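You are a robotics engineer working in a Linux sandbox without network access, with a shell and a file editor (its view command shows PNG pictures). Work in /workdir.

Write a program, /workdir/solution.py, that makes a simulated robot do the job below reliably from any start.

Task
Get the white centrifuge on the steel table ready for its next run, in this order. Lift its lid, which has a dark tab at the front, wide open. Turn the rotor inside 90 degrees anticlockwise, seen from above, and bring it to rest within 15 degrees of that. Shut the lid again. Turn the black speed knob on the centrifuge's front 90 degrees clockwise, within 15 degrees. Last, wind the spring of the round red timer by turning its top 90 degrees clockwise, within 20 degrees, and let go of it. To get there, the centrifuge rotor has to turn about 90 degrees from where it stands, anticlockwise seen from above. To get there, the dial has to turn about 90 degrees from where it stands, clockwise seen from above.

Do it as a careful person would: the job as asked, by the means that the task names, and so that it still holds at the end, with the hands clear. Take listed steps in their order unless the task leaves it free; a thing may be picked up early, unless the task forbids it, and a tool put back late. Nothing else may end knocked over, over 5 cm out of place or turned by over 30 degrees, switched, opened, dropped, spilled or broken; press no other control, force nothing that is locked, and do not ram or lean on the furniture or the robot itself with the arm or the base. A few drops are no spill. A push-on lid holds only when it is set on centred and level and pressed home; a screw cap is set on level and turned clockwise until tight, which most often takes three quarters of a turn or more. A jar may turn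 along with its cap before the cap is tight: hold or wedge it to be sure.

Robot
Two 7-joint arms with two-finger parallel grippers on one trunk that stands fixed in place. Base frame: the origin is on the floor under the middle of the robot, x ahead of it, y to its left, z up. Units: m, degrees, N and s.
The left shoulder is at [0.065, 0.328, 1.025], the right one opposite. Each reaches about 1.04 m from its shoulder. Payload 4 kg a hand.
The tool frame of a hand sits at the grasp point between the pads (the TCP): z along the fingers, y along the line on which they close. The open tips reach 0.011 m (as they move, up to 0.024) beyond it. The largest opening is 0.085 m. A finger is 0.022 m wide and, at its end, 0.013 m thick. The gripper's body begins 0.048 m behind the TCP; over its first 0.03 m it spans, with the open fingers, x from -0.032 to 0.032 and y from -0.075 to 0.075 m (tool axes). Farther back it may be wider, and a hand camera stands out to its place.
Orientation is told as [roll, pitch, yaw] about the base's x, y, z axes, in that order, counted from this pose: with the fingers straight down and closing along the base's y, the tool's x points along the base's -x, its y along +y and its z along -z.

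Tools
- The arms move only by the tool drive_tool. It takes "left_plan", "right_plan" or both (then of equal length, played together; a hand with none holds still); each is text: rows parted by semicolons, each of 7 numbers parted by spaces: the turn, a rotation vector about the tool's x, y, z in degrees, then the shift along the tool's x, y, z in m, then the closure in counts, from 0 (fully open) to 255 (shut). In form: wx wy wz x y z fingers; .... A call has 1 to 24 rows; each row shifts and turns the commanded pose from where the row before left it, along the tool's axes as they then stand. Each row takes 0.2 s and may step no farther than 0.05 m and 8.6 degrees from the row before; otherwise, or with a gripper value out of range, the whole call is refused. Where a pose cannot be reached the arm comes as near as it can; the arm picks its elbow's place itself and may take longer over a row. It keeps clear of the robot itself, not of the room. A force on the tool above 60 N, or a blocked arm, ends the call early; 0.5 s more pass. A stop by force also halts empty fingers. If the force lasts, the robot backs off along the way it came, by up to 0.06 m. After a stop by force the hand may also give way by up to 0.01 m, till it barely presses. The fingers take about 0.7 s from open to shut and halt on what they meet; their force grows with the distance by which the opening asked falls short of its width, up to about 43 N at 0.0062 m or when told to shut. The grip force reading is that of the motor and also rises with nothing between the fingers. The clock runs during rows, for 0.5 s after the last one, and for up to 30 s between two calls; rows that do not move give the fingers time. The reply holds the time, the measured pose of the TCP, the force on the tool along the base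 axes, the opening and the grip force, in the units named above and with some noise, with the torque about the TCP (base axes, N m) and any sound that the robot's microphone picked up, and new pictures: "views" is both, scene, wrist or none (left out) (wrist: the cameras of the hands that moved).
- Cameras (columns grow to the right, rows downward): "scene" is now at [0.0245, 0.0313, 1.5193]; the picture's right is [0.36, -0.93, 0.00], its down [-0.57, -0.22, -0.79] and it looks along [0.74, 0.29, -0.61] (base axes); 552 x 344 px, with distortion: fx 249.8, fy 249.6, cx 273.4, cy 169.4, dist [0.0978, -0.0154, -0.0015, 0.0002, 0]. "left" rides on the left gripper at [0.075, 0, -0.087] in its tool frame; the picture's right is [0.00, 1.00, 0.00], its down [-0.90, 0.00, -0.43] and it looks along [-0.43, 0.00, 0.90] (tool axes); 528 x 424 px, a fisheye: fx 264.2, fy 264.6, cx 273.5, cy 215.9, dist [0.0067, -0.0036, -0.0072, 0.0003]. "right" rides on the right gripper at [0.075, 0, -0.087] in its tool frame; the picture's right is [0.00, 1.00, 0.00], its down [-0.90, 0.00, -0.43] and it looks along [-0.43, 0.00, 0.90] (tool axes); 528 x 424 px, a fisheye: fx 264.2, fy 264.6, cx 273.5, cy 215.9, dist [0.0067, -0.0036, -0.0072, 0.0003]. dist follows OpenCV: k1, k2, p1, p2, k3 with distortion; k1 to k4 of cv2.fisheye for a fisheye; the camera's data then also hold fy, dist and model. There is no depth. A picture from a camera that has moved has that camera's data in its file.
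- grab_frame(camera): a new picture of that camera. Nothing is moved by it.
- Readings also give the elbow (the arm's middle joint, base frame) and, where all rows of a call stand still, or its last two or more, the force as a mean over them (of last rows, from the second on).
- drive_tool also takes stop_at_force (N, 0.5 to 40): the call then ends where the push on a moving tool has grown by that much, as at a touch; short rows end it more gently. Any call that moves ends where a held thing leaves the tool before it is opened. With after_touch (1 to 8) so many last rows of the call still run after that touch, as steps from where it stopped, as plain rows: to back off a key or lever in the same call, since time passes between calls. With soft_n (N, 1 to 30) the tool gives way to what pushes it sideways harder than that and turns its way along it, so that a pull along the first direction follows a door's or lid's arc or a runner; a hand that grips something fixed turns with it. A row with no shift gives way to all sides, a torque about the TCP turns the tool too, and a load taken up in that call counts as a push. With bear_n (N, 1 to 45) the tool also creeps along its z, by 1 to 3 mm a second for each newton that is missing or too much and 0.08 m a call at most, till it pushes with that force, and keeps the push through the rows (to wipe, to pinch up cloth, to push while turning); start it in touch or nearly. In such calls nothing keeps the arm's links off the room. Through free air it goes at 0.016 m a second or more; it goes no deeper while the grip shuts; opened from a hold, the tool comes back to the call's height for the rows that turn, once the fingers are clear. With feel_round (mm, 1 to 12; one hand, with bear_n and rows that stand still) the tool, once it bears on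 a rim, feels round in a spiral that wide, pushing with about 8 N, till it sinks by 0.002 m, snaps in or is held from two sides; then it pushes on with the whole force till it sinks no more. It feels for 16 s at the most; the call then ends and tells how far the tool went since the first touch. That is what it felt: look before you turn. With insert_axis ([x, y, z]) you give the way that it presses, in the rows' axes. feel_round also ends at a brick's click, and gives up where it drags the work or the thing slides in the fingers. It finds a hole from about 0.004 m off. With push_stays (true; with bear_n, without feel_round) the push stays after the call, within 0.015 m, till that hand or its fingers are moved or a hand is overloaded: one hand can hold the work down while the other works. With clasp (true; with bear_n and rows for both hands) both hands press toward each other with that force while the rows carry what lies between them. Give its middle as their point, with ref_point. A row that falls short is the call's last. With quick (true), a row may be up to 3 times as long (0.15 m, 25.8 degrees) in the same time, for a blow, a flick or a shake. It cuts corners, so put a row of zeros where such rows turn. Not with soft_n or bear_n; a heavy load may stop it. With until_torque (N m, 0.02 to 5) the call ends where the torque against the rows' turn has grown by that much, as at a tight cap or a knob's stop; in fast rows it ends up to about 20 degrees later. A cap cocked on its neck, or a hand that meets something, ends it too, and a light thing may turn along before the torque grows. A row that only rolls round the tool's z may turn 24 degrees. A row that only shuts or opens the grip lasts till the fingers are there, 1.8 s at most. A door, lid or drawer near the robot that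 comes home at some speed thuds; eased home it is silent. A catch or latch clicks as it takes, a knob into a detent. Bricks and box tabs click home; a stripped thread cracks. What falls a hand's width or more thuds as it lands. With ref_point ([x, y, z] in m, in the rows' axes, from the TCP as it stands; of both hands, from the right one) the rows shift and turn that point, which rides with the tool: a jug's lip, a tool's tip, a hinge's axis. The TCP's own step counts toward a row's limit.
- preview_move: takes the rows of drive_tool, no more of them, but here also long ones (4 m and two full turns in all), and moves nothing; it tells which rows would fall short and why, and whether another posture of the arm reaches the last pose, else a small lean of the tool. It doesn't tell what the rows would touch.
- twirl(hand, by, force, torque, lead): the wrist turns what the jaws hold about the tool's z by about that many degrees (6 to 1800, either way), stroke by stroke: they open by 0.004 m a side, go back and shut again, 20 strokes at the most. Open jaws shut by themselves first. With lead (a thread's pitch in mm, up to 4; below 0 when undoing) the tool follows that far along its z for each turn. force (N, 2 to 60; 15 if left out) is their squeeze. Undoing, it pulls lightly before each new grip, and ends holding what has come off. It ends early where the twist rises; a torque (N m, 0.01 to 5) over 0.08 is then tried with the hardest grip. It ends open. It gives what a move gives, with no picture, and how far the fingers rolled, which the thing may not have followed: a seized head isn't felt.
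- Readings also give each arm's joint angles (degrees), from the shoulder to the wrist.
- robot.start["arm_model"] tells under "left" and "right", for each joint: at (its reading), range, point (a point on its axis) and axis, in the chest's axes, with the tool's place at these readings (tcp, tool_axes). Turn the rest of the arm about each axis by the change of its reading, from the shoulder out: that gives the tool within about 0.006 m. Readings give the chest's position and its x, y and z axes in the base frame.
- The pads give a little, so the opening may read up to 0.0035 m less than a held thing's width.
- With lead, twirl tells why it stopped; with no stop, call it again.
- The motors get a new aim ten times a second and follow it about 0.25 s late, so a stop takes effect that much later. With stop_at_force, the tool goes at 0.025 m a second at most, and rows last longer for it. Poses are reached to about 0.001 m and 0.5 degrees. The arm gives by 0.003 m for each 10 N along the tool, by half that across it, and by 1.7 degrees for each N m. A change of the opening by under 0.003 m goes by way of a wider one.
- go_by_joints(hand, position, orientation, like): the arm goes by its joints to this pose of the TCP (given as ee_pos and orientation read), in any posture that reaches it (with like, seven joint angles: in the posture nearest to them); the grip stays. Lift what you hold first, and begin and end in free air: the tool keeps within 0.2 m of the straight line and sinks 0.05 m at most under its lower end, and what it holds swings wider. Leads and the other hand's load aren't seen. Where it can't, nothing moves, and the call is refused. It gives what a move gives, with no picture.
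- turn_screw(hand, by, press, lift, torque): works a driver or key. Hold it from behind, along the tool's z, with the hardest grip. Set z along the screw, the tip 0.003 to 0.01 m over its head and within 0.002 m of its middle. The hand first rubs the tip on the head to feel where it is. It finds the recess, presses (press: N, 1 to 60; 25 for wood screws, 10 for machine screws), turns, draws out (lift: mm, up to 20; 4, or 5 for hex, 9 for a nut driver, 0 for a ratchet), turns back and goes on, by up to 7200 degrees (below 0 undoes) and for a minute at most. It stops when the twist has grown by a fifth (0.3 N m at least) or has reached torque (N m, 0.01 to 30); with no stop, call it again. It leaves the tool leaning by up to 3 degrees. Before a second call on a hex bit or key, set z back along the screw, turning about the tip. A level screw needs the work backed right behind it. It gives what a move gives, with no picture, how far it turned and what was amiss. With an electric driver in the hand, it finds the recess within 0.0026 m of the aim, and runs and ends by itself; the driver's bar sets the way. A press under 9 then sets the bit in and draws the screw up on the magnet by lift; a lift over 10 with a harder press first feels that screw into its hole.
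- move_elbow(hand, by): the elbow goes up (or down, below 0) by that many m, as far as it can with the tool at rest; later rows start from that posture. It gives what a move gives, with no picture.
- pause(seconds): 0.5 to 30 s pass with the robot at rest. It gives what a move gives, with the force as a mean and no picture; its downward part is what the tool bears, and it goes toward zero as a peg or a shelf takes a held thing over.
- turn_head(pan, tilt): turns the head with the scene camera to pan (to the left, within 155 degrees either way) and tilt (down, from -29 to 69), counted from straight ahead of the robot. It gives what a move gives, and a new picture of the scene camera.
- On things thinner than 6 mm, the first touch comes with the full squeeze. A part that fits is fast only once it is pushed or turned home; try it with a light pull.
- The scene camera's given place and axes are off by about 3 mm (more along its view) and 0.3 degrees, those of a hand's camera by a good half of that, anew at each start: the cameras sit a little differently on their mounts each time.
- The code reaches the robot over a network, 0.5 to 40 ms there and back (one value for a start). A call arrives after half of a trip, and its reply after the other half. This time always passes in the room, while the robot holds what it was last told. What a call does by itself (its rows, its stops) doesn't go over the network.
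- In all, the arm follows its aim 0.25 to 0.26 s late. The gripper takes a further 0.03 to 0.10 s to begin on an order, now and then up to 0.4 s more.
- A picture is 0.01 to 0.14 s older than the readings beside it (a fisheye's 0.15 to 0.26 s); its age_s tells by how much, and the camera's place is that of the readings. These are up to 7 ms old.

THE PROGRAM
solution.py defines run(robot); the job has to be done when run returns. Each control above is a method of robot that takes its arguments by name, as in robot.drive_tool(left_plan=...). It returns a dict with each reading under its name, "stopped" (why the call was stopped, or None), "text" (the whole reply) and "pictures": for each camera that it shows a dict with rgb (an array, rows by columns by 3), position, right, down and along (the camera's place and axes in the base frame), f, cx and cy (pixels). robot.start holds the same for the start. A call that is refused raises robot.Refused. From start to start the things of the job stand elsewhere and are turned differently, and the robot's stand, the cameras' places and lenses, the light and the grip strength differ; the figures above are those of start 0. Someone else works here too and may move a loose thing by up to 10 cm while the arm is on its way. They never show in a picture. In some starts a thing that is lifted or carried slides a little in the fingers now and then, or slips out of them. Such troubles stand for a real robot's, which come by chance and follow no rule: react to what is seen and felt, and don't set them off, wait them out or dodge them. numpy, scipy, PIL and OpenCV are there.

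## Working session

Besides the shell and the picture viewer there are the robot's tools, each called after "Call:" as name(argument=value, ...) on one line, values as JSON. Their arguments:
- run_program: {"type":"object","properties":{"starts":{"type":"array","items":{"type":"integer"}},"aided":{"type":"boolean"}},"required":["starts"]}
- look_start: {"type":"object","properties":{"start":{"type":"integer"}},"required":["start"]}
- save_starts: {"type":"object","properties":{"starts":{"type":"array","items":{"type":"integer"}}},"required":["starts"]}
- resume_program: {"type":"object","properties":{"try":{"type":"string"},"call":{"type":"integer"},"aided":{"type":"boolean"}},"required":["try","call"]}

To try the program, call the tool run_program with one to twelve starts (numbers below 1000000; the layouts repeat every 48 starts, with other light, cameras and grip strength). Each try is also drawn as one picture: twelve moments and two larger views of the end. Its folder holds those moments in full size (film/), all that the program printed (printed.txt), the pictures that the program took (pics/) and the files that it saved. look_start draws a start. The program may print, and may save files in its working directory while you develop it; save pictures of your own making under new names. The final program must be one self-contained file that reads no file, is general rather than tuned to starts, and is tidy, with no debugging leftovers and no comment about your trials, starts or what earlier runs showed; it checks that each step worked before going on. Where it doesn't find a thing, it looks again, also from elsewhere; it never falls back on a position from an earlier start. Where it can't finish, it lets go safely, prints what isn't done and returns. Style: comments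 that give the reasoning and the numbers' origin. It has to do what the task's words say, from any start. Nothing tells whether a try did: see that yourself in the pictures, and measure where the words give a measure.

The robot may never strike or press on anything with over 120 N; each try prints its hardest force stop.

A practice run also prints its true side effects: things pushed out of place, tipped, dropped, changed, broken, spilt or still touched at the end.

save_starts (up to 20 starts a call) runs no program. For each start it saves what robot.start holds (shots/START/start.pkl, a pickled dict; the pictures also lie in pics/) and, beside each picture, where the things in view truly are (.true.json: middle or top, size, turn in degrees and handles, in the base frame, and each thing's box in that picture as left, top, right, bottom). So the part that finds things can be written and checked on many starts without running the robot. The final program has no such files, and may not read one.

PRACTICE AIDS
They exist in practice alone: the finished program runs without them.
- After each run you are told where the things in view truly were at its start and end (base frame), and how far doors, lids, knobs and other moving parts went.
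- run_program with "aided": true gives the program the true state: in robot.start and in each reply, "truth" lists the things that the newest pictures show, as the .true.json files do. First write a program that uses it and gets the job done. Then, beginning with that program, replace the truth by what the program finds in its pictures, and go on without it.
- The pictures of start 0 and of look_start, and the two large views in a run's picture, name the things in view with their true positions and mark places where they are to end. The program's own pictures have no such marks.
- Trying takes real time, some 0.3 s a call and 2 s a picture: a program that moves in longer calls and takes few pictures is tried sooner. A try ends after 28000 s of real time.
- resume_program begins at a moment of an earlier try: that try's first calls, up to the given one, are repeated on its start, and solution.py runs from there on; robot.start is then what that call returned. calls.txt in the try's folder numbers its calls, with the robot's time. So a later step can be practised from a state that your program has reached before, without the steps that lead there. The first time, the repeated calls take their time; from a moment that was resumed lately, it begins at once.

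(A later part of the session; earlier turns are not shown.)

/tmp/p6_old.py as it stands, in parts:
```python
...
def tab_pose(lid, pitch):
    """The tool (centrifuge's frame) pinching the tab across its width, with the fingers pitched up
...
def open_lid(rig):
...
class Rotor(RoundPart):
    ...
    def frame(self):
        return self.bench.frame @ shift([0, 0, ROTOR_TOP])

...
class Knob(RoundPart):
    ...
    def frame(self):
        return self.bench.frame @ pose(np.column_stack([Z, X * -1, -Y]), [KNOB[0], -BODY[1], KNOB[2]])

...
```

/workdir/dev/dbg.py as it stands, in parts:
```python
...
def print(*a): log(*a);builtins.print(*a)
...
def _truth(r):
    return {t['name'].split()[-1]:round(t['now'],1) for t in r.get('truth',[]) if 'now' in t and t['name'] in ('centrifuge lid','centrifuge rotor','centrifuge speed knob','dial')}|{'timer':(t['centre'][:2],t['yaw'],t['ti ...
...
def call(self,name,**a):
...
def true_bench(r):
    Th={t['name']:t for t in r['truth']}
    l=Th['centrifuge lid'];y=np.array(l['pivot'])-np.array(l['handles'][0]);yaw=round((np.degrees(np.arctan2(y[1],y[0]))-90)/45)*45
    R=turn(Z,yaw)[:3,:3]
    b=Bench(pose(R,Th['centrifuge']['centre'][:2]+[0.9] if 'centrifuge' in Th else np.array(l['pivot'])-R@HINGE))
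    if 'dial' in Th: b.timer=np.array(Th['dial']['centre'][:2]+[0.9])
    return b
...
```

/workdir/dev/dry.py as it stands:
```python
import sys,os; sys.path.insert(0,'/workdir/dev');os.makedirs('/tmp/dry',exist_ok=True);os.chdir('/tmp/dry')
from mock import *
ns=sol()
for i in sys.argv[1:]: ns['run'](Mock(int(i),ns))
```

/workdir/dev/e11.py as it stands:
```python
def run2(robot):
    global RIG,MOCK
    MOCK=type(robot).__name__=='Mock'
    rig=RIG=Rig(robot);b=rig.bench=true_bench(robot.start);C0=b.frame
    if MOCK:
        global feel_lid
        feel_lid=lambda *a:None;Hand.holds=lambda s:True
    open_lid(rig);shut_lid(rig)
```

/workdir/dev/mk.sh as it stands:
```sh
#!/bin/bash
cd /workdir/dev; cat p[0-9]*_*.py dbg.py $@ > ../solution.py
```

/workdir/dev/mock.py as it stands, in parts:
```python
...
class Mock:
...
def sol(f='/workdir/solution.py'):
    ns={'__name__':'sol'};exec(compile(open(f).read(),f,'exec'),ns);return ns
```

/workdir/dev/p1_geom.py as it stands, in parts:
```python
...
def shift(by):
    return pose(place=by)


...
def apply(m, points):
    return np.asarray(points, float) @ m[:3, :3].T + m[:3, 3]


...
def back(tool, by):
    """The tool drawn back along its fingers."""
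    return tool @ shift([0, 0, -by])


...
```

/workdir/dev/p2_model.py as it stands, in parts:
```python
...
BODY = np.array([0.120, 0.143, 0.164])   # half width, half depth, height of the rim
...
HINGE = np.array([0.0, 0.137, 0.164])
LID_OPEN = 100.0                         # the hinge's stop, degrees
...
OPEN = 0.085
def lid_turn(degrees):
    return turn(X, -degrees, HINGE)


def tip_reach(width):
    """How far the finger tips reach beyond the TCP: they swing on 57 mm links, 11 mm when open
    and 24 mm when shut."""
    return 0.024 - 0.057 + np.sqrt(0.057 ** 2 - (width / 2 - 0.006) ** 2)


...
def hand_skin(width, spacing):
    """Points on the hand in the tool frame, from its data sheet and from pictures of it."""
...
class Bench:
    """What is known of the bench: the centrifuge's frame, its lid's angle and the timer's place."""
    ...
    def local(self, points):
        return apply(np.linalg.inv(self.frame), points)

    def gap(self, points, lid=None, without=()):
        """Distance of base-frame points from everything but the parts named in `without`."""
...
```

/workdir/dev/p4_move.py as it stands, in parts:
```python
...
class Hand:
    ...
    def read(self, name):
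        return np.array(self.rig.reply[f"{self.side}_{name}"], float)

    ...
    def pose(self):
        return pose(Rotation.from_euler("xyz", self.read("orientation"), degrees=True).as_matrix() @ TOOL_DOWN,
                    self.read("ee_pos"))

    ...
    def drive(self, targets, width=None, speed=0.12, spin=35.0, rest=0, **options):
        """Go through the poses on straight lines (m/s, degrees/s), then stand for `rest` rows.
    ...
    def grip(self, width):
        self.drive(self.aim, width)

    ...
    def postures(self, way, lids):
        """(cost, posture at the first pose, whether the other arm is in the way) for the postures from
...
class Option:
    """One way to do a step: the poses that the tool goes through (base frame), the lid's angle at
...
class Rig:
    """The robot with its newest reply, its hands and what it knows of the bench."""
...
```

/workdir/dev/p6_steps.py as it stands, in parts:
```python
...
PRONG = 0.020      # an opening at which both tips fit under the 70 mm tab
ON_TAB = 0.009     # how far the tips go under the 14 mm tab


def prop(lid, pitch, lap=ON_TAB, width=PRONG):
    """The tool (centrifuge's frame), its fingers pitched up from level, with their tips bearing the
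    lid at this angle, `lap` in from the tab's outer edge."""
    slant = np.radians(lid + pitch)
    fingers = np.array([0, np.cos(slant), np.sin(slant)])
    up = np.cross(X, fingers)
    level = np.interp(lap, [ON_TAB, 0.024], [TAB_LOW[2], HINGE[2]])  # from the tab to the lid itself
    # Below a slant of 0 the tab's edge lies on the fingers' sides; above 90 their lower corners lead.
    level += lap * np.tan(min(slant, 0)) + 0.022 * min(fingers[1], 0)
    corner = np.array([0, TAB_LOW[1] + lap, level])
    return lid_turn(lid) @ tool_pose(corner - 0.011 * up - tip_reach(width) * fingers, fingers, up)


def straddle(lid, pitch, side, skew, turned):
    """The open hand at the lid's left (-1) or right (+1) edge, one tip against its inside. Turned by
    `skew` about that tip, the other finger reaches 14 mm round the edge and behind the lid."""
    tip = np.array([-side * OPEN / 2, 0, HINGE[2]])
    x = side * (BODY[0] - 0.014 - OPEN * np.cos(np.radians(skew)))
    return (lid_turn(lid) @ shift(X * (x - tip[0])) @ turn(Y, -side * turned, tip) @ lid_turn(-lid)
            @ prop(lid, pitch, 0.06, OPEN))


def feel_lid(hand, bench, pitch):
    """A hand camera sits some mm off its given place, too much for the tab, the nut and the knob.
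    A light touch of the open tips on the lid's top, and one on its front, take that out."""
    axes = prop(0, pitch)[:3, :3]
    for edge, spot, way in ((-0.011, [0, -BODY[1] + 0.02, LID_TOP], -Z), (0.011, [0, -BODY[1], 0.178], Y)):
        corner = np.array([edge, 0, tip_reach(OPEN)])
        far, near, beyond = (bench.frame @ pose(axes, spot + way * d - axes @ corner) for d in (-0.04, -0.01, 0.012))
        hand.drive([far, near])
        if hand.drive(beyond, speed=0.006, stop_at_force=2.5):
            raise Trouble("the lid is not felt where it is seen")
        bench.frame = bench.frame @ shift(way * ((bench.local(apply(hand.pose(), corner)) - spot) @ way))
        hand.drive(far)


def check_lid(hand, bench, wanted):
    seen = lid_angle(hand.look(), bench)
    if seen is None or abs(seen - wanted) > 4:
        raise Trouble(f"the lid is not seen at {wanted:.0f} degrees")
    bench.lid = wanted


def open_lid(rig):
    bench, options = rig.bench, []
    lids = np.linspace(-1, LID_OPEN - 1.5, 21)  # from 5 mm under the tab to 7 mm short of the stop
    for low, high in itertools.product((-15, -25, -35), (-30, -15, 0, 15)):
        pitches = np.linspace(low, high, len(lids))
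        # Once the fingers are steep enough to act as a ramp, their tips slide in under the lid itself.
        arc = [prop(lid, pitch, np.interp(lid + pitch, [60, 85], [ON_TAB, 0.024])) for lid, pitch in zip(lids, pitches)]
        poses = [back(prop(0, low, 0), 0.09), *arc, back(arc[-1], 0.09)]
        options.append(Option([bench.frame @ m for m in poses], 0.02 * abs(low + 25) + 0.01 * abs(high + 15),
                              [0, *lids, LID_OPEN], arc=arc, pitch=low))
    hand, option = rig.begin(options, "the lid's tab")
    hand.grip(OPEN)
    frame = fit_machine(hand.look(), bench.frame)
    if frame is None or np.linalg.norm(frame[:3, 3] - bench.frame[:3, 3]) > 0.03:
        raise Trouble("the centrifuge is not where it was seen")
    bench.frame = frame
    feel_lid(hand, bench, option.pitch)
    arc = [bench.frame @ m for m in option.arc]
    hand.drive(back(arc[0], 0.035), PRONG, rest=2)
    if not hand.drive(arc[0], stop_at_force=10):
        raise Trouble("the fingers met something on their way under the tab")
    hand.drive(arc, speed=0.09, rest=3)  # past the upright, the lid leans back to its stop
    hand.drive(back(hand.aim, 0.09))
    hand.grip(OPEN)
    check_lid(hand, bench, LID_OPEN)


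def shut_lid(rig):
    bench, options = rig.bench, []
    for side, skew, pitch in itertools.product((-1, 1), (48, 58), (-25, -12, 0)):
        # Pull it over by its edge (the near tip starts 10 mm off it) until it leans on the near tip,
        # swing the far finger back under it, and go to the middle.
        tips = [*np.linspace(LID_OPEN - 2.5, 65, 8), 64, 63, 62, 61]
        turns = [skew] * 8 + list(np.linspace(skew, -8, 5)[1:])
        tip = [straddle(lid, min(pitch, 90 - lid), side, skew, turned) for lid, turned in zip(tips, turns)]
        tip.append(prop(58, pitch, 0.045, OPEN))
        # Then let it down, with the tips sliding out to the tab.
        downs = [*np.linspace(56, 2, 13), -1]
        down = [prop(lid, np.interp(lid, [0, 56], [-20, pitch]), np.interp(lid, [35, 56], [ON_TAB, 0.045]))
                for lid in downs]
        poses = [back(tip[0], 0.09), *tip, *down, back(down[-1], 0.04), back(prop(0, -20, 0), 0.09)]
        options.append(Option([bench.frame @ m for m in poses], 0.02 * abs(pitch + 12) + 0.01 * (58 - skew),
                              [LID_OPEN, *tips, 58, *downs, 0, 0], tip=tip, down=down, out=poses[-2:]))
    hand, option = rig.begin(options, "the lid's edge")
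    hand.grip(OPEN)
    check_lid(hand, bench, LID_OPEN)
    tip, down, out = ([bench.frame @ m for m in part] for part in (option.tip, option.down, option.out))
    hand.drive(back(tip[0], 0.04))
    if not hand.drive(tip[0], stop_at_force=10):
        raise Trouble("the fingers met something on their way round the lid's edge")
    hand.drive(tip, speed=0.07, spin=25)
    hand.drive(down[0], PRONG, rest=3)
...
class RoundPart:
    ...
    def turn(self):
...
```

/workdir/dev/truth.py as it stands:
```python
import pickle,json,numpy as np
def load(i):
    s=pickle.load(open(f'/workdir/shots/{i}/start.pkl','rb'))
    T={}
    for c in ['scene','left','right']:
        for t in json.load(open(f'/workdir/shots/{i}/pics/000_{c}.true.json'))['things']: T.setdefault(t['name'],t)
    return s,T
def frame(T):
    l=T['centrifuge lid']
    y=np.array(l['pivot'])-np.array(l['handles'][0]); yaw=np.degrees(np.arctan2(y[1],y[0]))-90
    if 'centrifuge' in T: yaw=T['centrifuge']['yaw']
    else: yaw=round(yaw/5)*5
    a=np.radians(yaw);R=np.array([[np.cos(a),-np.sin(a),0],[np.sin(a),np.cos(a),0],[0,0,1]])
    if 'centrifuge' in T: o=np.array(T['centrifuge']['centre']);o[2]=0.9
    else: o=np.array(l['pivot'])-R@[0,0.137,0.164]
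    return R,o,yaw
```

```bash
cd /workdir/dev; python3 - <<'E'
s=open('p6_steps.py').read()
s=s.replace("itertools.product((-15, -25, -35), (-30, -15, 0, 15))","itertools.product((-25, -35, -45, -52), (-30, -15, 0, 15))")
s=s.replace("for side, skew, pitch in itertools.product((-1, 1), (48, 58), (-25, -12, 0)):","for side, skew, pitch, low in itertools.product((-1, 1), (48, 58), (-25, -12, 0), (-25, -35, -45, -52)):")
s=s.replace("[0, 56], [-20, pitch]","[0, 56], [low, pitch]").replace("back(prop(0, -20, 0), 0.09)","back(prop(0, low, 0), 0.09)")
s=s.replace("0.02 * abs(pitch + 12) + 0.01 * (58 - skew),","0.02 * abs(pitch + 12) - 0.01 * (skew + 2 * low),")
open('p6_steps.py','w').write(s)
E
./mk.sh stub.py e11.py; for i in 0 4 7 9 10 11 14 16 17 22 25 27 29 30 33 12 13 15 18 21 23 24 28 31 34 35; do python3 dry.py $i; echo $i $(grep -E "PLAN the|TROU" /tmp/dry/log.txt | sed -e 's/array//g' -e 's/ options//g' -e 's/PLAN the lid.s//g'); done
```

```text
0 tab left [([-0. , 0.91, -0.42]), ([-0. , 0.97, -0.26])] 16 3.7s cost 0.0 edge left [([ 0.85, 0.51, -0.15]), ([-0. , 0.91, -0.42])] 48 3.2s cost -0.1
4 tab right [([ 0. , 0.62, -0.79]), ([ 0. , 0.97, -0.26])] 16 0.8s cost 0.5 edge right [([ 0.74, 0.65, -0.16]), ([-0. , 0.62, -0.79])] 48 2.4s cost 0.6
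7 tab right [([ 0. , 0.62, -0.79]), ([ 0. , 0.97, -0.26])] 16 1.5s cost 0.5 edge right [([ 0.74, 0.65, -0.16]), ([-0. , 0.62, -0.79])] 48 2.5s cost 0.6
9 tab right [([ 0. , 0.62, -0.79]), ([ 0. , 0.97, -0.26])] 16 1.1s cost 0.5 edge right [([ 0.74, 0.65, -0.16]), ([-0. , 0.62, -0.79])] 48 1.0s cost 0.6
10 tab left [([ 0. , 0.71, -0.71]), ([ 0. , 0.97, -0.26])] 16 3.5s cost 0.4 edge left [([ 0.85, 0.51, -0.15]), ([ 0. , 0.71, -0.71])] 48 3.6s cost 0.3
11 tab right [([ 0. , 0.62, -0.79]), ([ 0. , 0.97, -0.26])] 16 1.0s cost 0.5 edge right [([ 0.74, 0.65, -0.16]), ([-0. , 0.62, -0.79])] 48 1.8s cost 0.6
14 tab right [([ 0. , 0.62, -0.79]), ([ 0. , 0.97, -0.26])] 16 1.1s cost 0.5 edge right [([ 0.74, 0.65, -0.16]), ([-0. , 0.62, -0.79])] 48 1.0s cost 0.6
16 tab right [([ 0. , 0.62, -0.79]), ([ 0. , 0.97, -0.26])] 16 1.0s cost 0.5 edge right [([ 0.74, 0.65, -0.16]), ([-0. , 0.62, -0.79])] 48 2.6s cost 0.6
17 tab left [([ 0. , 0.71, -0.71]), ([ 0. , 0.97, -0.26])] 16 1.7s cost 0.4 edge left [([ 0.74, 0.65, -0.16]), ([-0. , 0.62, -0.79])] 48 3.1s cost 0.6
22 tab right [([ 0. , 0.71, -0.71]), ([ 0. , 0.97, -0.26])] 16 2.2s cost 0.4 edge right [([-0.85, 0.51, -0.15]), ([-0. , 0.82, -0.57])] 48 4.2s cost 0.1
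25 tab right [([ 0. , 0.62, -0.79]), ([ 0. , 0.97, -0.26])] 16 1.0s cost 0.5 edge right [([ 0.74, 0.65, -0.16]), ([-0. , 0.62, -0.79])] 48 2.2s cost 0.6
27 tab left [([ 0. , 0.71, -0.71]), ([ 0. , 0.97, -0.26])] 16 2.4s cost 0.4 edge left [([ 0.74, 0.65, -0.16]), ([-0. , 0.62, -0.79])] 48 4.9s cost 0.6
29 tab left [([ 0. , 0.82, -0.57]), ([ 0. , 0.97, -0.26])] 16 1.6s cost 0.2 edge left [([ 0.74, 0.65, -0.16]), ([-0. , 0.82, -0.57])] 48 2.2s cost 0.2
30 tab left [([ 0. , 0.62, -0.79]), ([ 0. , 0.97, -0.26])] 16 1.4s cost 0.5 edge left [([ 0.74, 0.65, -0.16]), ([-0. , 0.62, -0.79])] 48 2.8s cost 0.6
33 tab right [([ 0. , 0.62, -0.79]), ([ 0. , 0.97, -0.26])] 16 1.9s cost 0.5 edge right [([ 0.74, 0.65, -0.16]), ([-0. , 0.62, -0.79])] 48 1.6s cost 0.6
12 tab left [([-0. , 0.91, -0.42]), ([-0., 1., -0.])] 16 3.4s cost 0.1 edge left [([ 0.74, 0.65, -0.16]), ([-0. , 0.91, -0.42])] 48 4.7s cost 0.0
13 tab left [([-0. , 0.91, -0.42]), ([0. , 0.97, 0.26])] 16 2.2s cost 0.3 edge left [([ 0.85, 0.53, -0.07]), ([ 0. , 0.91, -0.42])] 48 4.2s cost 0.2
15 tab left [([-0. , 0.91, -0.42]), ([-0., 1., -0.])] 16 3.8s cost 0.1 edge left [([ 0.74, 0.65, -0.16]), ([-0. , 0.91, -0.42])] 48 5.5s cost 0.0
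18 tab right [([ 0. , 0.71, -0.71]), ([0., 1., 0.])] 16 2.5s cost 0.6 edge left [([ 0.81, 0.46, -0.36]), ([ 0. , 0.91, -0.42])] 48 5.0s cost 0.2
21 tab left [([-0. , 0.91, -0.42]), ([-0., 1., -0.])] 16 3.7s cost 0.1 edge left [([ 0.74, 0.65, -0.16]), ([-0. , 0.91, -0.42])] 48 4.3s cost 0.0
23 tab right [([ 0. , 0.71, -0.71]), ([0., 1., 0.])] 16 3.3s cost 0.6 edge left [([ 0.81, 0.46, -0.36]), ([ 0. , 0.91, -0.42])] 48 4.6s cost 0.2
24 tab right [([ 0. , 0.71, -0.71]), ([0., 1., 0.])] 16 2.4s cost 0.6 edge left [([ 0.81, 0.46, -0.36]), ([ 0. , 0.91, -0.42])] 48 4.1s cost 0.2
28 tab left [([-0. , 0.91, -0.42]), ([0. , 0.97, 0.26])] 16 1.7s cost 0.3 edge left [([ 0.85, 0.53, -0.07]), ([ 0. , 0.91, -0.42])] 48 4.2s cost 0.2
31 tab right [([ 0. , 0.71, -0.71]), ([0., 1., 0.])] 16 2.7s cost 0.6 edge left [([ 0.81, 0.46, -0.36]), ([ 0. , 0.91, -0.42])] 48 4.3s cost 0.2
34 tab left [([-0. , 0.91, -0.42]), ([0. , 0.97, 0.26])] 16 2.1s cost 0.3 edge left [([ 0.85, 0.53, -0.07]), ([ 0. , 0.91, -0.42])] 48 4.5s cost 0.2
35 tab left [([-0. , 0.91, -0.42]), ([-0., 1., -0.])] 16 4.2s cost 0.1 edge left [([ 0.74, 0.65, -0.16]), ([-0. , 0.91, -0.42])] 48 5.4s cost 0.0
```

```bash
cd /workdir/dev; sed -i 's/(-25, -35, -45, -52)/(-25, -35, -45, -52, -60)/' p6_steps.py; ./mk.sh stub.py e11.py; cat > /tmp/chk.py <<'E'
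import sys,os;sys.path.insert(0,'/workdir/dev');os.chdir('/tmp/dry')
from mock import *
ns=sol();globals().update({k:v for k,v in ns.items() if k not in('print','__name__')})
b=Bench(np.eye(4))
def room(m,w,lid):
    sk=hand_skin(w,0.004);far=tip_reach(w)-sk[:,2]>0.034
    g=b.gap(apply(m,sk),lid);return g[far].min(),g[~far].min()
for low in (-25,-45,-60):
  for high in (-30,15):
    lids=np.linspace(-1,98.5,21);r=np.array([room(prop(l,p,np.interp(l+p,[60,85],[ON_TAB,.024])),PRONG,max(l,0)) for l,p in zip(lids,np.linspace(low,high,21))])
    print(low,high,(r.min(0)*1e3).round(1),r.argmin(0))
for pitch in (-25,0):
  for skew in (48,58):
    print('straddle',pitch,skew,'start',np.round(np.array(room(straddle(97.5,min(pitch,-7.5),-1,skew,skew),OPEN,100))*1e3,1),[np.round(np.array(room(straddle(l,pitch,-1,skew,t),OPEN,l))*1e3,1).tolist() for l,t in((65,skew),(64,skew*.7),(63,skew*.4),(62,5),(61,-8))])
  for low in (-25,-60):
    r=np.array([room(prop(l,np.interp(l,[0,56],[low,pitch]),np.interp(l,[35,56],[ON_TAB,.045])),PRONG,l) for l in np.linspace(56,0,29)]);print('down',pitch,low,(r.min(0)*1e3).round(1),r.argmin(0))
E
python3 /tmp/chk.py
```

```text
-25 -30 [21.9 -1.3] [ 0 20]
-25 15 [21.9 -2. ] [ 0 14]
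-45 -30 [15.5 -1.3] [ 0 20]
-45 15 [15.5 -1.8] [ 0 15]
-60 -30 [ 7.8 -1.3] [ 0 20]
-60 15 [ 7.8 -1.2] [ 0 15]
straddle -25 48 start [-1.8 10.2] [[-12.3, -0.0], [-8.1, 0.0], [0.5, -0.0], [16.8, 0.0], [12.4, -1.8]]
straddle -25 58 start [-1.6 10.2] [[-12.9, -0.0], [-8.1, -0.0], [0.4, -0.0], [17.6, 0.0], [12.4, -1.8]]
down -25 -25 [14.  -1.7] [4 8]
down -25 -60 [11.3 -1.7] [4 8]
straddle 0 48 start [-1.2  9.2] [[-8.8, -0.0], [-0.6, -0.0], [14.3, -0.0], [27.4, -0.0], [24.3, -1.8]]
straddle 0 58 start [0.1 9.2] [[-8.1, -0.0], [1.0, -0.0], [14.4, 0.0], [29.3, -0.0], [24.3, -1.8]]
down 0 -25 [22.4 -1.7] [28  8]
down 0 -60 [11.4 -1.7] [28  8]
```

```bash
cd /workdir/dev; python3 - <<'E'
s=open('p6_steps.py').read()
i=s.index('def straddle');j=s.index('def feel_lid')
s=s[:i]+'''def straddle(lid, pitch, side, skew, turned):
    """The hand at the lid's left (-1) or right (+1) edge, one tip against its inside. Turned by
    `skew` about that tip, the other finger reaches 14 mm round the edge and behind the lid."""
    tip = np.array([-side * FORK / 2, 0, HINGE[2]])
    x = side * (BODY[0] - 0.014 - FORK * np.cos(np.radians(skew)))
    return (lid_turn(lid) @ shift(X * (x - tip[0])) @ turn(Y, -side * turned, tip) @ lid_turn(-lid)
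            @ prop(lid, pitch, 0.06, FORK))


'''+s[j:]
s=s.replace("ON_TAB = 0.009 ","FORK = 0.065       # an opening that takes the 26 mm lid at a skew, with room on both sides\nON_TAB = 0.009 ")
i=s.index('def shut_lid');j=s.index('        # Then let it down')
s=s[:i]+'''def shut_lid(rig):
    bench, options = rig.bench, []
    for side, skew, pitch, low in itertools.product((-1, 1), (60, 75), (-25, -12, 0), LOW_PITCHES):
        # Pull it over by its edge (the near tip starts 10 mm off it) until it leans on the near tip,
        # swing the far finger back under it, and go to the middle.
        tips = [*np.linspace(LID_OPEN - 2.5, 68, 7), *np.linspace(67, 61, 5)]
        tip = [straddle(lid, np.interp(lid, [61, 67, LID_OPEN], [pitch, 23, -10]), side, skew,
                        np.interp(lid, [61, 68], [-10, skew])) for lid in tips]
        tip.append(prop(58, pitch, 0.045, FORK))
'''+s[j:]
s=s.replace("itertools.product((-25, -35, -45, -52, -60), (-30","itertools.product(LOW_PITCHES, (-30")
s=s.replace("\n\n\ndef prop(","\nLOW_PITCHES = (-25, -35, -45, -52, -60)  # at the shut lid; the nearer the machine, the steeper\n\n\ndef prop(")
s=s.replace("- 0.01 * (skew + 2 * low),","- 0.02 * low,")
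s=s.replace('''edge")
    hand.grip(OPEN)
    check_lid(hand, bench, LID_OPEN)''','''edge")
    hand.grip(OPEN)
    check_lid(hand, bench, LID_OPEN)
    hand.grip(FORK)''')
open('p6_steps.py','w').write(s)
c=open('/tmp/chk.py').read()
i=c.index('for low in (-25,-45,-60)')
c=c[:i]+'''
for pitch in (-25,0):
  for skew in (60,75):
    f=lambda lid:straddle(lid, np.interp(lid, [61, 67, LID_OPEN], [pitch, 23, -10]), -1, skew,np.interp(lid, [61, 68], [-10, skew]))
    print(pitch,skew,'start',np.round(np.array(room(f(97.5),FORK,100))*1e3,1),[np.round(np.array(room(f(l),FORK,l))*1e3,1).tolist() for l in (68,67,66,65,64,63,62,61)])
    print('  play', [l for l in np.arange(68,80,0.5) if room(f(68),FORK,l)[1]>-1e-4][-1]-68)
'''
open('/tmp/chk.py','w').write(c)
E
./mk.sh stub.py e11.py; python3 /tmp/chk.py;  for i in 0 4 5 8 10 19 20 30 ; do python3 dry.py $i; echo $i $(grep -E "PLAN the|TROU" /tmp/dry/log.txt | sed -e 's/array//g' -e 's/ options//g' -e 's/PLAN the lid.s//g'); done
```

```text
-25 60 start [15.8  9.2] [[11.3, -0.0], [15.9, -0.0], [20.2, 0.0], [24.2, -0.0], [25.4, 0.0], [25.8, -0.0], [21.9, 0.0], [10.3, -2.3]]
  play 5.5
-25 75 start [18.2  9.2] [[9.1, -0.0], [15.6, -0.0], [21.4, 0.0], [25.4, -0.0], [26.7, -0.0], [25.4, -0.0], [21.9, 0.0], [10.3, -2.3]]
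  play 8.0
0 60 start [15.8  9.2] [[11.3, -0.0], [15.9, -0.0], [21.0, 0.0], [26.6, -0.0], [27.4, -0.0], [30.9, -0.0], [30.8, -0.0], [22.0, -2.3]]
  play 5.5
0 75 start [18.2  9.2] [[9.1, -0.0], [15.6, -0.0], [21.6, -0.0], [26.4, -0.0], [29.7, -0.0], [31.3, -0.0], [30.8, 0.0], [22.0, -2.3]]
  play 8.0
0 tab left [([-0. , 0.91, -0.42]), ([-0. , 0.97, -0.26])] 20 2.8s cost 0.0 edge left [([ 0.87, 0.5 , -0.07]), ([-0. , 0.91, -0.42])] 60 3.6s cost 0.5
4 tab right [([ 0. , 0.5 , -0.87]), ([ 0. , 0.97, -0.26])] 20 1.3s cost 0.7 edge right [([ 0.87, 0.5 , -0.07]), ([-0. , 0.62, -0.79])] 60 1.3s cost 1.0
TROUBLE no arm has a clear way to the lid's edge
5 tab right [([ 0. , 0.82, -0.57]), ([0., 1., 0.])] 20 1.2s cost 0.3 TROUBLE no arm has a clear way to the lid's edge
8 tab left [([-0. , 0.91, -0.42]), ([0. , 0.97, 0.26])] 20 1.3s cost 0.3 edge left [([ 0.87, 0.5 , -0.07]), ([-0. , 0.82, -0.57])] 60 2.7s cost 0.7
10 tab left [([ 0. , 0.71, -0.71]), ([ 0. , 0.97, -0.26])] 20 3.1s cost 0.4 edge left [([ 0.87, 0.5 , -0.07]), ([-0. , 0.71, -0.71])] 60 3.3s cost 1.2
TROUBLE no arm has a clear way to the lid's edge
19 tab left [([ 0. , 0.91, -0.42]), ([ 0., 1., -0.])] 20 0.7s cost 0.1 TROUBLE no arm has a clear way to the lid's edge
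20 tab right [([ 0. , 0.82, -0.57]), ([0. , 0.97, 0.26])] 20 2.3s cost 0.5 edge left [([ 0.97, 0.26, -0.03]), ([-0. , 0.91, -0.42])] 60 3.5s cost 0.8
30 tab left [([ 0. , 0.5 , -0.87]), ([ 0. , 0.97, -0.26])] 20 1.1s cost 0.7 edge right [([-0.87, 0.5 , -0.07]), ([ 0. , 0.91, -0.42])] 60 0.5s cost 0.7
```

```bash
cd /workdir/dev; cat > /tmp/dbg2.py <<'E'
import sys,os;sys.path.insert(0,'/workdir/dev');os.chdir('/tmp/dry')
from mock import *
ns=sol()
def begin(rig,options,what,hands=None):
    if 'edge' not in what: return B(rig,options,what,hands)
    import itertools
    keys=list(itertools.product((-1, 1), (60, 75), (-25, -12, 0), ns['LOW_PITCHES']))
    for k,o in zip(keys,options):
      if k[3] in(-25,-45):
        for h in rig.hands:
            span=np.linalg.norm([m[:3,3]-0.31*m[:3,2]-h.arm.shoulder for m in o.way],axis=1)
            if span.max()<0.76:
                f=h.postures(o.way,o.lids);print(k,h.side,span.min().round(3),span.argmin(),span.max().round(3),span.argmax(),len(span),len(f),f and round(f[0][0],2))
    raise ns['Trouble']('x')
B=ns['Rig'].begin;ns['Rig'].begin=begin
ns['run'](Mock(int(sys.argv[1]),ns))
E
python3 /tmp/dbg2.py 5; python3 /tmp/dbg2.py 19
```

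```text
(-1, 60, -25, -25) left 0.371 9 0.74 19 37 0 []
(-1, 60, -25, -45) left 0.371 9 0.746 24 37 0 []
(-1, 60, -12, -25) left 0.371 9 0.723 36 37 17 4.78
(-1, 60, -12, -45) left 0.371 9 0.744 36 37 0 []
(-1, 60, 0, -25) left 0.371 9 0.723 36 37 11 4.57
(-1, 60, 0, -45) left 0.371 9 0.744 36 37 0 []
(-1, 75, -25, -25) left 0.371 10 0.74 19 37 0 []
(-1, 75, -25, -45) left 0.371 10 0.746 24 37 0 []
(-1, 75, -12, -25) left 0.367 10 0.723 36 37 4 5.27
(-1, 75, -12, -45) left 0.367 10 0.744 36 37 0 []
(-1, 75, 0, -25) left 0.364 10 0.723 36 37 7 4.54
(-1, 75, 0, -45) left 0.364 10 0.744 36 37 0 []
TROUBLE x
(-1, 60, -25, -25) left 0.23 10 0.548 19 37 0 []
(-1, 60, -25, -45) left 0.23 10 0.556 24 37 0 []
(-1, 60, -12, -25) left 0.225 10 0.525 36 37 0 []
(-1, 60, -12, -45) left 0.225 10 0.553 36 37 0 []
(-1, 60, 0, -25) left 0.22 10 0.525 36 37 0 []
(-1, 60, 0, -45) left 0.22 10 0.553 36 37 0 []
(-1, 75, -25, -25) left 0.254 11 0.548 19 37 0 []
(-1, 75, -25, -45) left 0.254 11 0.556 24 37 0 []
(-1, 75, -12, -25) left 0.24 11 0.525 36 37 0 []
(-1, 75, -12, -45) left 0.24 11 0.553 36 37 0 []
(-1, 75, 0, -25) left 0.224 12 0.525 36 37 0 []
(-1, 75, 0, -45) left 0.224 12 0.553 36 37 0 []
TROUBLE x
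```

```bash
cd /workdir/dev; python3 - <<'E'
c=open('/tmp/chk.py').read()
i=c.index('\nfor pitch in (-25,0)')
c=c[:i]+'''
for w in (0.06,0.065,0.07):
 ns['FORK']=w
 for skew in (50,60,70):
    out=[]
    for pitch in (23,10,0,-12,-25):
        f=lambda lid:straddle(lid, pitch, -1, skew,skew)
        out.append((pitch,round(room(f(68),w,68)[0]*1e3),float([l for l in np.arange(68,80,0.25) if room(f(68),w,l)[1]>-1e-4][-1]-68)))
    print(w,skew,out)
'''
open('/tmp/chk2.py','w').write(c)
E
python3 /tmp/chk2.py
cat > e12.py <<'E'
def run2(robot):
    global RIG
    rig=RIG=Rig(robot);b=bench=rig.bench=true_bench(robot.start);C0=b.frame
    open_lid(rig);hand=[h for h in rig.hands if b.local(h.pose()[:3,3])[2]>0.33 and abs(b.local(h.pose()[:3,3])[0])<0.02][0]
    p=np.degrees(np.arcsin(hand.pose()[2,2]))
    for to in (84,80,76,72):
        arc=[bench.frame@tab_pose(l,p) for l in np.linspace(100,to,6)];arc=[shift([0,0,0.002])@m for m in arc]
        hand.drive(back(arc[0],0.03),OPEN);hand.drive(arc[0],speed=0.03);hand.grip(0.063);hand.drive(arc,speed=0.06,rest=2)
        hand.grip(OPEN);o=[_truth(rig.reply).get('lid')];t0=rig.reply['time_s']
        hand.drive(back(hand.aim,0.05))
        hand.drive(bench.frame@prop(to-12,p,0.024),PRONG);o.append((round(rig.reply['time_s']-t0,1),_truth(rig.reply).get('lid')))
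        for k in range(3):
            rig.call('pause',seconds=1);o.append((round(rig.reply['time_s']-t0,1),_truth(rig.reply).get('lid')))
        print(to,o)
        hand.drive([bench.frame@prop(l,p,0.024) for l in np.linspace(to-12,98,8)],rest=4);hand.drive(back(hand.aim,0.04))
TAB_WIDTH=0.07
E
sed -n '/^def tab_pose/,/^def lid_options/p' /tmp/p6_old.py | head -n -1 >> e12.py; ./mk.sh stub.py e12.py
```

```text
0.06 50 [(23, 12, 2.25), (10, 10, 2.0), (0, 7, 2.0), (-12, 1, 2.0), (-25, -4, 1.75)]
0.06 60 [(23, 15, 4.25), (10, 12, 4.25), (0, 9, 4.25), (-12, 3, 4.0), (-25, -3, 4.0)]
0.06 70 [(23, 12, 6.25), (10, 11, 6.25), (0, 11, 6.0), (-12, 9, 6.0), (-25, 1, 5.75)]
0.065 50 [(23, 9, 3.25), (10, 7, 3.0), (0, 3, 2.75), (-12, -2, 2.75), (-25, -6, 2.75)]
0.065 60 [(23, 11, 5.25), (10, 9, 5.25), (0, 6, 5.25), (-12, 0, 5.0), (-25, -5, 5.0)]
0.065 70 [(23, 12, 7.5), (10, 11, 7.5), (0, 11, 7.0), (-12, 6, 7.0), (-25, -1, 7.0)]
0.07 50 [(23, 5, 4.25), (10, 3, 4.0), (0, 0, 3.75), (-12, -4, 3.75), (-25, -8, 3.5)]
0.07 60 [(23, 8, 6.5), (10, 6, 6.5), (0, 3, 6.25), (-12, -2, 6.0), (-25, -7, 6.0)]
0.07 70 [(23, 12, 8.5), (10, 11, 8.5), (0, 9, 8.25), (-12, 3, 8.0), (-25, -4, 8.0)]
```

Call:
run_program(starts=[0,4,19,29], aided=true)

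```text
start 0: the program ran to its end; ended at 142 s after 75 calls; force stops 0; side effects: none; picture: runs/023_start0/film.png
truly, at the start (base frame, m): centrifuge lid middle [0.671, 0.176, 1.076], turned to -0.0 degrees (shut 0.0, open 100.0); centrifuge speed knob middle [0.587, 0.05, 0.932], turned to 0.0 degrees (shut 0.0, open 270.0); dial middle [0.572, -0.039, 0.948], turned to 0.0 degrees (shut 0.0, open 355.0); centrifuge middle [0.673, 0.178, 0.98], turned -45.0 degrees; lab timer middle [0.572, -0.039, 0.917], turned 169.0 degrees
truly, at the end (base frame, m): centrifuge lid middle [0.671, 0.176, 1.076], turned to -0.0 degrees (shut 0.0, open 100.0); centrifuge speed knob middle [0.587, 0.05, 0.932], turned to 0.0 degrees (shut 0.0, open 270.0); dial middle [0.572, -0.039, 0.948], turned to 0.0 degrees (shut 0.0, open 355.0); centrifuge middle [0.673, 0.178, 0.98], turned -45.0 degrees
truly, parts that move: centrifuge lid turns from 0 (shut) to 100 (open) degrees: -0 at the start, -0 to 100 on the way, -0 at the end; centrifuge speed knob turns from 0 (shut) to 270 (open) degrees: 0 at the start, 0 to 0 on the way, 0 at the end; dial turns from 0 (shut) to 355 (open) degrees: 0 at the start, 0 to 0 on the way, 0 at the end; centrifuge power button slides from 0 (shut) to 2 (open) mm: -0 at the start, -0 to -0 on the way, -0 at the end
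84 [83.5, (3.0, 83.5), (4.5, 83.5), (6.1, 83.5), (7.6, 83.5)]
80 [-0.0, (3.1, -0.0), (4.6, -0.0), (6.2, -0.0), (7.7, -0.0)]
76 [-0.0, (2.3, -0.0), (3.8, -0.0), (5.3, -0.0), (6.9, -0.0)]
72 [-0.0, (2.3, -0.0), (3.9, -0.0), (5.4, -0.0), (6.9, -0.0)]

start 4: the program ran to its end; ended at 126 s after 72 calls; force stops 0; side effects: none; picture: runs/023_start4/film.png
truly, at the start (base frame, m): centrifuge lid middle [0.549, -0.35, 1.076], turned to -0.0 degrees (shut 0.0, open 100.0); centrifuge speed knob middle [0.401, -0.38, 0.932], turned to 0.0 degrees (shut 0.0, open 270.0); dial middle [0.338, -0.32, 0.948], turned to 0.0 degrees (shut 0.0, open 355.0); lab timer middle [0.338, -0.32, 0.917], turned -69.0 degrees; centrifuge power button middle [0.407, -0.434, 0.926], slid to -0.0 (shut 0.0, open 0.002); centrifuge middle [0.552, -0.35, 0.98], turned -90.0 degrees
truly, at the end (base frame, m): centrifuge lid middle [0.549, -0.35, 1.076], turned to -0.0 degrees (shut 0.0, open 100.0); centrifuge speed knob middle [0.401, -0.38, 0.932], turned to 0.0 degrees (shut 0.0, open 270.0); dial middle [0.338, -0.32, 0.948], turned to 0.0 degrees (shut 0.0, open 355.0); centrifuge plug middle [0.888, -0.25, 1.1], turned -90.0 degrees; centrifuge middle [0.552, -0.35, 0.98], turned -90.0 degrees; centrifuge cord middle [0.82, -0.276, 0.943]
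truly, parts that move: centrifuge lid turns from 0 (shut) to 100 (open) degrees: -0 at the start, -0 to 100 on the way, -0 at the end; centrifuge speed knob turns from 0 (shut) to 270 (open) degrees: 0 at the start, 0 to 0 on the way, 0 at the end; dial turns from 0 (shut) to 355 (open) degrees: 0 at the start, 0 to 0 on the way, 0 at the end; centrifuge power button slides from 0 (shut) to 2 (open) mm: -0 at the start, -0 to -0 on the way, -0 at the end
84 [83.4, (2.2, 83.4), (3.8, 83.4), (5.3, 83.4), (6.8, 83.4)]
80 [0.9, (2.2, -0.0), (3.8, -0.0), (5.3, -0.0), (6.8, -0.0)]
76 [-0.0, (2.3, -0.0), (3.8, -0.0), (5.3, -0.0), (6.8, -0.0)]
72 [-0.0, (2.3, -0.0), (3.8, -0.0), (5.3, -0.0), (6.9, -0.0)]

start 19: the program ran to its end; ended at 117 s after 70 calls; force stops 0; side effects: none; picture: runs/023_start19/film.png
truly, at the start (base frame, m): centrifuge lid middle [0.45, 0.599, 1.076], turned to -0.0 degrees (shut 0.0, open 100.0); centrifuge speed knob middle [0.48, 0.451, 0.932], turned to 0.0 degrees (shut 0.0, open 270.0); dial middle [0.684, 0.359, 0.948], turned to 0.0 degrees (shut 0.0, open 355.0); centrifuge middle [0.45, 0.602, 0.98], turned 0.0 degrees; centrifuge plug middle [0.35, 0.938, 1.1], turned 0.0 degrees; centrifuge cord middle [0.376, 0.87, 0.943]
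truly, at the end (base frame, m): centrifuge lid middle [0.45, 0.599, 1.076], turned to -0.0 degrees (shut 0.0, open 100.0); dial middle [0.684, 0.359, 0.948], turned to 0.0 degrees (shut 0.0, open 355.0); centrifuge plug middle [0.35, 0.938, 1.1], turned 0.0 degrees; centrifuge middle [0.45, 0.602, 0.98], turned 0.0 degrees; centrifuge cord middle [0.376, 0.87, 0.943]
truly, parts that move: centrifuge lid turns from 0 (shut) to 100 (open) degrees: -0 at the start, -0 to 100 on the way, -0 at the end; centrifuge speed knob turns from 0 (shut) to 270 (open) degrees: 0 at the start, 0 to 0 on the way, 0 at the end; dial turns from 0 (shut) to 355 (open) degrees: 0 at the start, 0 to 0 on the way, 0 at the end; centrifuge power button slides from 0 (shut) to 2 (open) mm: -0 at the start, -0 to -0 on the way, -0 at the end
84 [83.5, (2.2, 83.5), (3.7, 83.5), (5.2, 83.5), (6.7, 83.5)]
80 [69.0, (2.3, -0.0), (3.8, -0.0), (5.3, -0.0), (6.8, -0.0)]
76 [-0.0, (2.3, -0.0), (3.8, -0.0), (5.3, -0.0), (6.8, -0.0)]
72 [-0.0, (2.2, -0.0), (3.7, -0.0), (5.2, -0.0), (6.7, -0.0)]

start 29: the program ran to its end; ended at 120 s after 69 calls; force stops 0; side effects: none; picture: runs/023_start29/film.png
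truly, at the start (base frame, m): centrifuge lid middle [0.699, 0.1, 1.076], turned to -0.0 degrees (shut 0.0, open 100.0); centrifuge speed knob middle [0.551, 0.07, 0.932], turned to 0.0 degrees (shut 0.0, open 270.0); dial middle [0.855, -0.11, 0.948], turned to 0.0 degrees (shut 0.0, open 355.0); lab balance tare button middle [0.601, -0.51, 0.961], slid to -0.0 (shut 0.0, open 0.002); bottle cap middle [0.5, -0.67, 1.069], turned -90.0 degrees; balance pan middle [0.721, -0.45, 0.993], turned -90.0 degrees; waste bottle middle [0.5, -0.67, 0.988], turned -90.0 degrees; lab balance side door middle [0.72, -0.551, 1.092], slid to 0.0 (shut 0.0, open 0.108); centrifuge power button middle [0.557, 0.016, 0.926], slid to -0.0 (shut 0.0, open 0.002); centrifuge middle [0.702, 0.1, 0.98], turned -90.0 degrees
truly, at the end (base frame, m): centrifuge lid middle [0.699, 0.1, 1.076], turned to -0.0 degrees (shut 0.0, open 100.0); centrifuge speed knob middle [0.551, 0.07, 0.932], turned to 0.0 degrees (shut 0.0, open 270.0); dial middle [0.855, -0.11, 0.948], turned to 0.0 degrees (shut 0.0, open 355.0); lab balance tare button middle [0.601, -0.51, 0.961], slid to -0.0 (shut 0.0, open 0.002); centrifuge plug middle [1.038, 0.2, 1.1], turned -90.0 degrees; bottle cap middle [0.5, -0.67, 1.069], turned -90.0 degrees; centrifuge middle [0.702, 0.1, 0.98], turned -90.0 degrees; balance pan middle [0.721, -0.45, 0.993], turned -90.0 degrees; waste bottle middle [0.5, -0.67, 0.988], turned -90.0 degrees; lab balance side door middle [0.72, -0.551, 1.092], slid to 0.0 (shut 0.0, open 0.108); centrifuge cord middle [0.97, 0.174, 0.943]; centrifuge power button middle [0.557, 0.016, 0.926], slid to -0.0 (shut 0.0, open 0.002)
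truly, parts that move: centrifuge lid turns from 0 (shut) to 100 (open) degrees: -0 at the start, -0 to 100 on the way, -0 at the end; centrifuge speed knob turns from 0 (shut) to 270 (open) degrees: 0 at the start, 0 to 0 on the way, 0 at the end; dial turns from 0 (shut) to 355 (open) degrees: 0 at the start, 0 to 0 on the way, 0 at the end; lab balance tare button slides from 0 (shut) to 2 (open) mm: -0 at the start, -0 to -0 on the way, -0 at the end; lab balance side door slides from 0 (shut) to 108 (open) mm: 0 at the start, 0 to 0 on the way, 0 at the end; centrifuge power button slides from 0 (shut) to 2 (open) mm: -0 at the start, -0 to -0 on the way, -0 at the end
84 [83.9, (2.2, 83.9), (3.7, 83.9), (5.2, 83.9), (6.7, 83.9)]
80 [31.5, (2.2, -0.0), (3.7, -0.0), (5.2, -0.0), (6.7, -0.0)]
76 [-0.0, (2.4, -0.0), (3.9, -0.0), (5.4, -0.0), (6.9, -0.0)]
72 [-0.0, (2.2, -0.0), (3.7, -0.0), (5.2, -0.0), (6.7, -0.0)]
```

```bash
cd /workdir/dev; python3 - <<'E'
s=open('p6_steps.py').read()
i=s.index('def shut_lid');j=s.index('    hand, option = rig.begin(options, "the lid\'s edge")')
s=s[:i]+'''def shut_lid(rig):
    bench, options = rig.bench, []
    for side, skew, pitch, low in itertools.product((-1, 1), (58, 70), (-10, 0, 12), LOW_PITCHES):
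        # Pull it over by its edge (the near tip starts 10 mm off it). Below 80 degrees it leans on the
        # near tip: swing the far finger back under it, and go to the middle.
        tips = [*np.linspace(LID_OPEN - 2.5, 73, 6), *np.linspace(72, 67, 6)]
        tip = [straddle(lid, min(pitch, 90 - lid), side, skew, np.interp(lid, [67, 73], [-10, skew])) for lid in tips]
        tip.append(prop(63, pitch, 0.045, FORK))
        # Then let it down, with the tips sliding out to the tab.
        downs = [*np.linspace(61, 2, 13), -1]
        down = [prop(lid, np.interp(lid, [0, 61], [low, pitch]), np.interp(lid, [40, 61], [ON_TAB, 0.045]))
                for lid in downs]
        out = [back(down[-1], 0.04), back(prop(0, low, 0), 0.08)]
        options.append(Option([bench.frame @ m for m in (back(tip[0], 0.09), *tip, *down, *out)],
                              0.02 * (abs(pitch) + abs(low + 25)), [LID_OPEN, *tips, 63, *downs, 0, 0],
                              tip=tip, down=down, out=out))
'''+s[j:]
s=s.replace("LOW_PITCHES = (-25,","LOW_PITCHES = (-12, -25,")
open('p6_steps.py','w').write(s)
E
./mk.sh stub.py e11.py; for i in 0 1 4 5 6 8 10 17 18 19 20 22 26 29 30 32; do python3 dry.py $i; echo $i $(grep -E "PLAN the|TROU" /tmp/dry/log.txt | sed -e 's/array//g' -e 's/ options//g' -e 's/PLAN the lid.s//g'); done
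```

```text
0 tab left [([-0. , 0.91, -0.42]), ([-0. , 0.97, -0.26])] 24 2.5s cost 0.0 edge left [([ 0.85, 0.53, -0.07]), ([-0. , 0.91, -0.42])] 72 2.7s cost 0.0
1 tab left [([-0. , 0.91, -0.42]), ([-0., 1., -0.])] 24 2.5s cost 0.1 edge left [([ 0.85, 0.53, -0.07]), ([-0. , 0.91, -0.42])] 72 2.7s cost 0.0
4 tab right [([ 0. , 0.5 , -0.87]), ([ 0. , 0.97, -0.26])] 24 1.0s cost 0.7 edge right [([ 0.85, 0.52, -0.11]), ([-0. , 0.5 , -0.87])] 72 1.0s cost 0.9
5 tab right [([ 0. , 0.82, -0.57]), ([0., 1., 0.])] 24 1.1s cost 0.3 edge left [([ 0.85, 0.53, -0.07]), ([-0. , 0.98, -0.21])] 72 1.5s cost 0.5
6 tab right [([ 0. , 0.71, -0.71]), ([0., 1., 0.])] 24 2.1s cost 0.6 edge left [([ 0.94, 0.34, -0.04]), ([-0. , 0.91, -0.42])] 72 2.8s cost 0.0
8 tab left [([-0. , 0.91, -0.42]), ([0. , 0.97, 0.26])] 24 1.3s cost 0.3 edge left [([ 0.85, 0.53, -0.07]), ([-0. , 0.91, -0.42])] 72 2.7s cost 0.0
10 tab left [([ 0. , 0.71, -0.71]), ([ 0. , 0.97, -0.26])] 24 2.2s cost 0.4 edge left [([ 0.85, 0.52, -0.11]), ([-0. , 0.71, -0.71])] 72 2.3s cost 0.6
17 tab left [([ 0. , 0.71, -0.71]), ([ 0. , 0.97, -0.26])] 24 1.8s cost 0.4 edge left [([ 0.85, 0.53, -0.07]), ([-0. , 0.71, -0.71])] 72 2.8s cost 0.4
18 tab right [([ 0. , 0.82, -0.57]), ([0., 1., 0.])] 24 2.0s cost 0.3 edge left [([ 0.94, 0.34, -0.04]), ([-0. , 0.91, -0.42])] 72 2.7s cost 0.0
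19 tab left [([ 0. , 0.91, -0.42]), ([ 0., 1., -0.])] 24 0.7s cost 0.1 edge left [([ 0.85, 0.52, -0.11]), ([-0. , 0.71, -0.71])] 72 2.9s cost 0.6
20 tab right [([ 0. , 0.82, -0.57]), ([0. , 0.97, 0.26])] 24 2.0s cost 0.5 edge left [([ 0.94, 0.34, -0.04]), ([-0. , 0.91, -0.42])] 72 2.8s cost 0.0
22 tab right [([ 0. , 0.71, -0.71]), ([ 0. , 0.97, -0.26])] 24 1.8s cost 0.4 edge right [([-0.85, 0.52, -0.11]), ([ 0. , 0.82, -0.57])] 72 2.5s cost 0.4
26 tab right [([ 0. , 0.82, -0.57]), ([0., 1., 0.])] 24 1.1s cost 0.3 edge left [([ 0.85, 0.53, -0.07]), ([-0. , 0.98, -0.21])] 72 1.4s cost 0.5
TROUBLE no arm has a clear way to the lid's edge
29 tab left [([ 0. , 0.82, -0.57]), ([ 0. , 0.97, -0.26])] 24 1.6s cost 0.2 TROUBLE no arm has a clear way to the lid's edge
30 tab left [([ 0. , 0.5 , -0.87]), ([ 0. , 0.97, -0.26])] 24 1.0s cost 0.7 edge right [([-0.85, 0.53, -0.07]), ([ 0. , 0.91, -0.42])] 72 0.9s cost 0.2
32 tab left [([ 0. , 0.5 , -0.87]), ([ 0. , 0.97, -0.26])] 24 2.0s cost 0.7 edge left [([ 0.85, 0.52, -0.11]), ([-0. , 0.71, -0.71])] 72 2.8s cost 0.6
```

```bash
cd /workdir/dev; sed -i 's/(-1, 1), (60, 75), (-25, -12, 0)/(-1, 1), (58, 70), (-10, 0, 12)/; s/k\[3\] in(-25,-45)/k[3] in(-25,-35)/' /tmp/dbg2.py; python3 /tmp/dbg2.py 29
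```

```text
(-1, 58, -10, -25) left 0.328 31 0.745 2 32 0 []
(-1, 58, -10, -35) left 0.378 30 0.745 2 32 0 []
(-1, 58, 0, -25) left 0.328 31 0.737 2 32 22 3.28
(-1, 58, 0, -35) left 0.378 30 0.737 2 32 26 3.28
(-1, 58, 12, -25) left 0.328 31 0.737 2 32 13 3.19
(-1, 58, 12, -35) left 0.378 30 0.737 2 32 19 3.19
(1, 58, -10, -25) right 0.489 31 0.734 2 32 9 3.75
(1, 58, -10, -35) right 0.524 30 0.734 2 32 11 3.73
(1, 58, 0, -25) right 0.489 31 0.727 2 32 3 3.77
(1, 58, 0, -35) right 0.524 30 0.727 2 32 10 3.78
(1, 58, 12, -25) right 0.489 31 0.727 2 32 2 3.82
(1, 58, 12, -35) right 0.505 11 0.727 2 32 7 3.8
TROUBLE x
```

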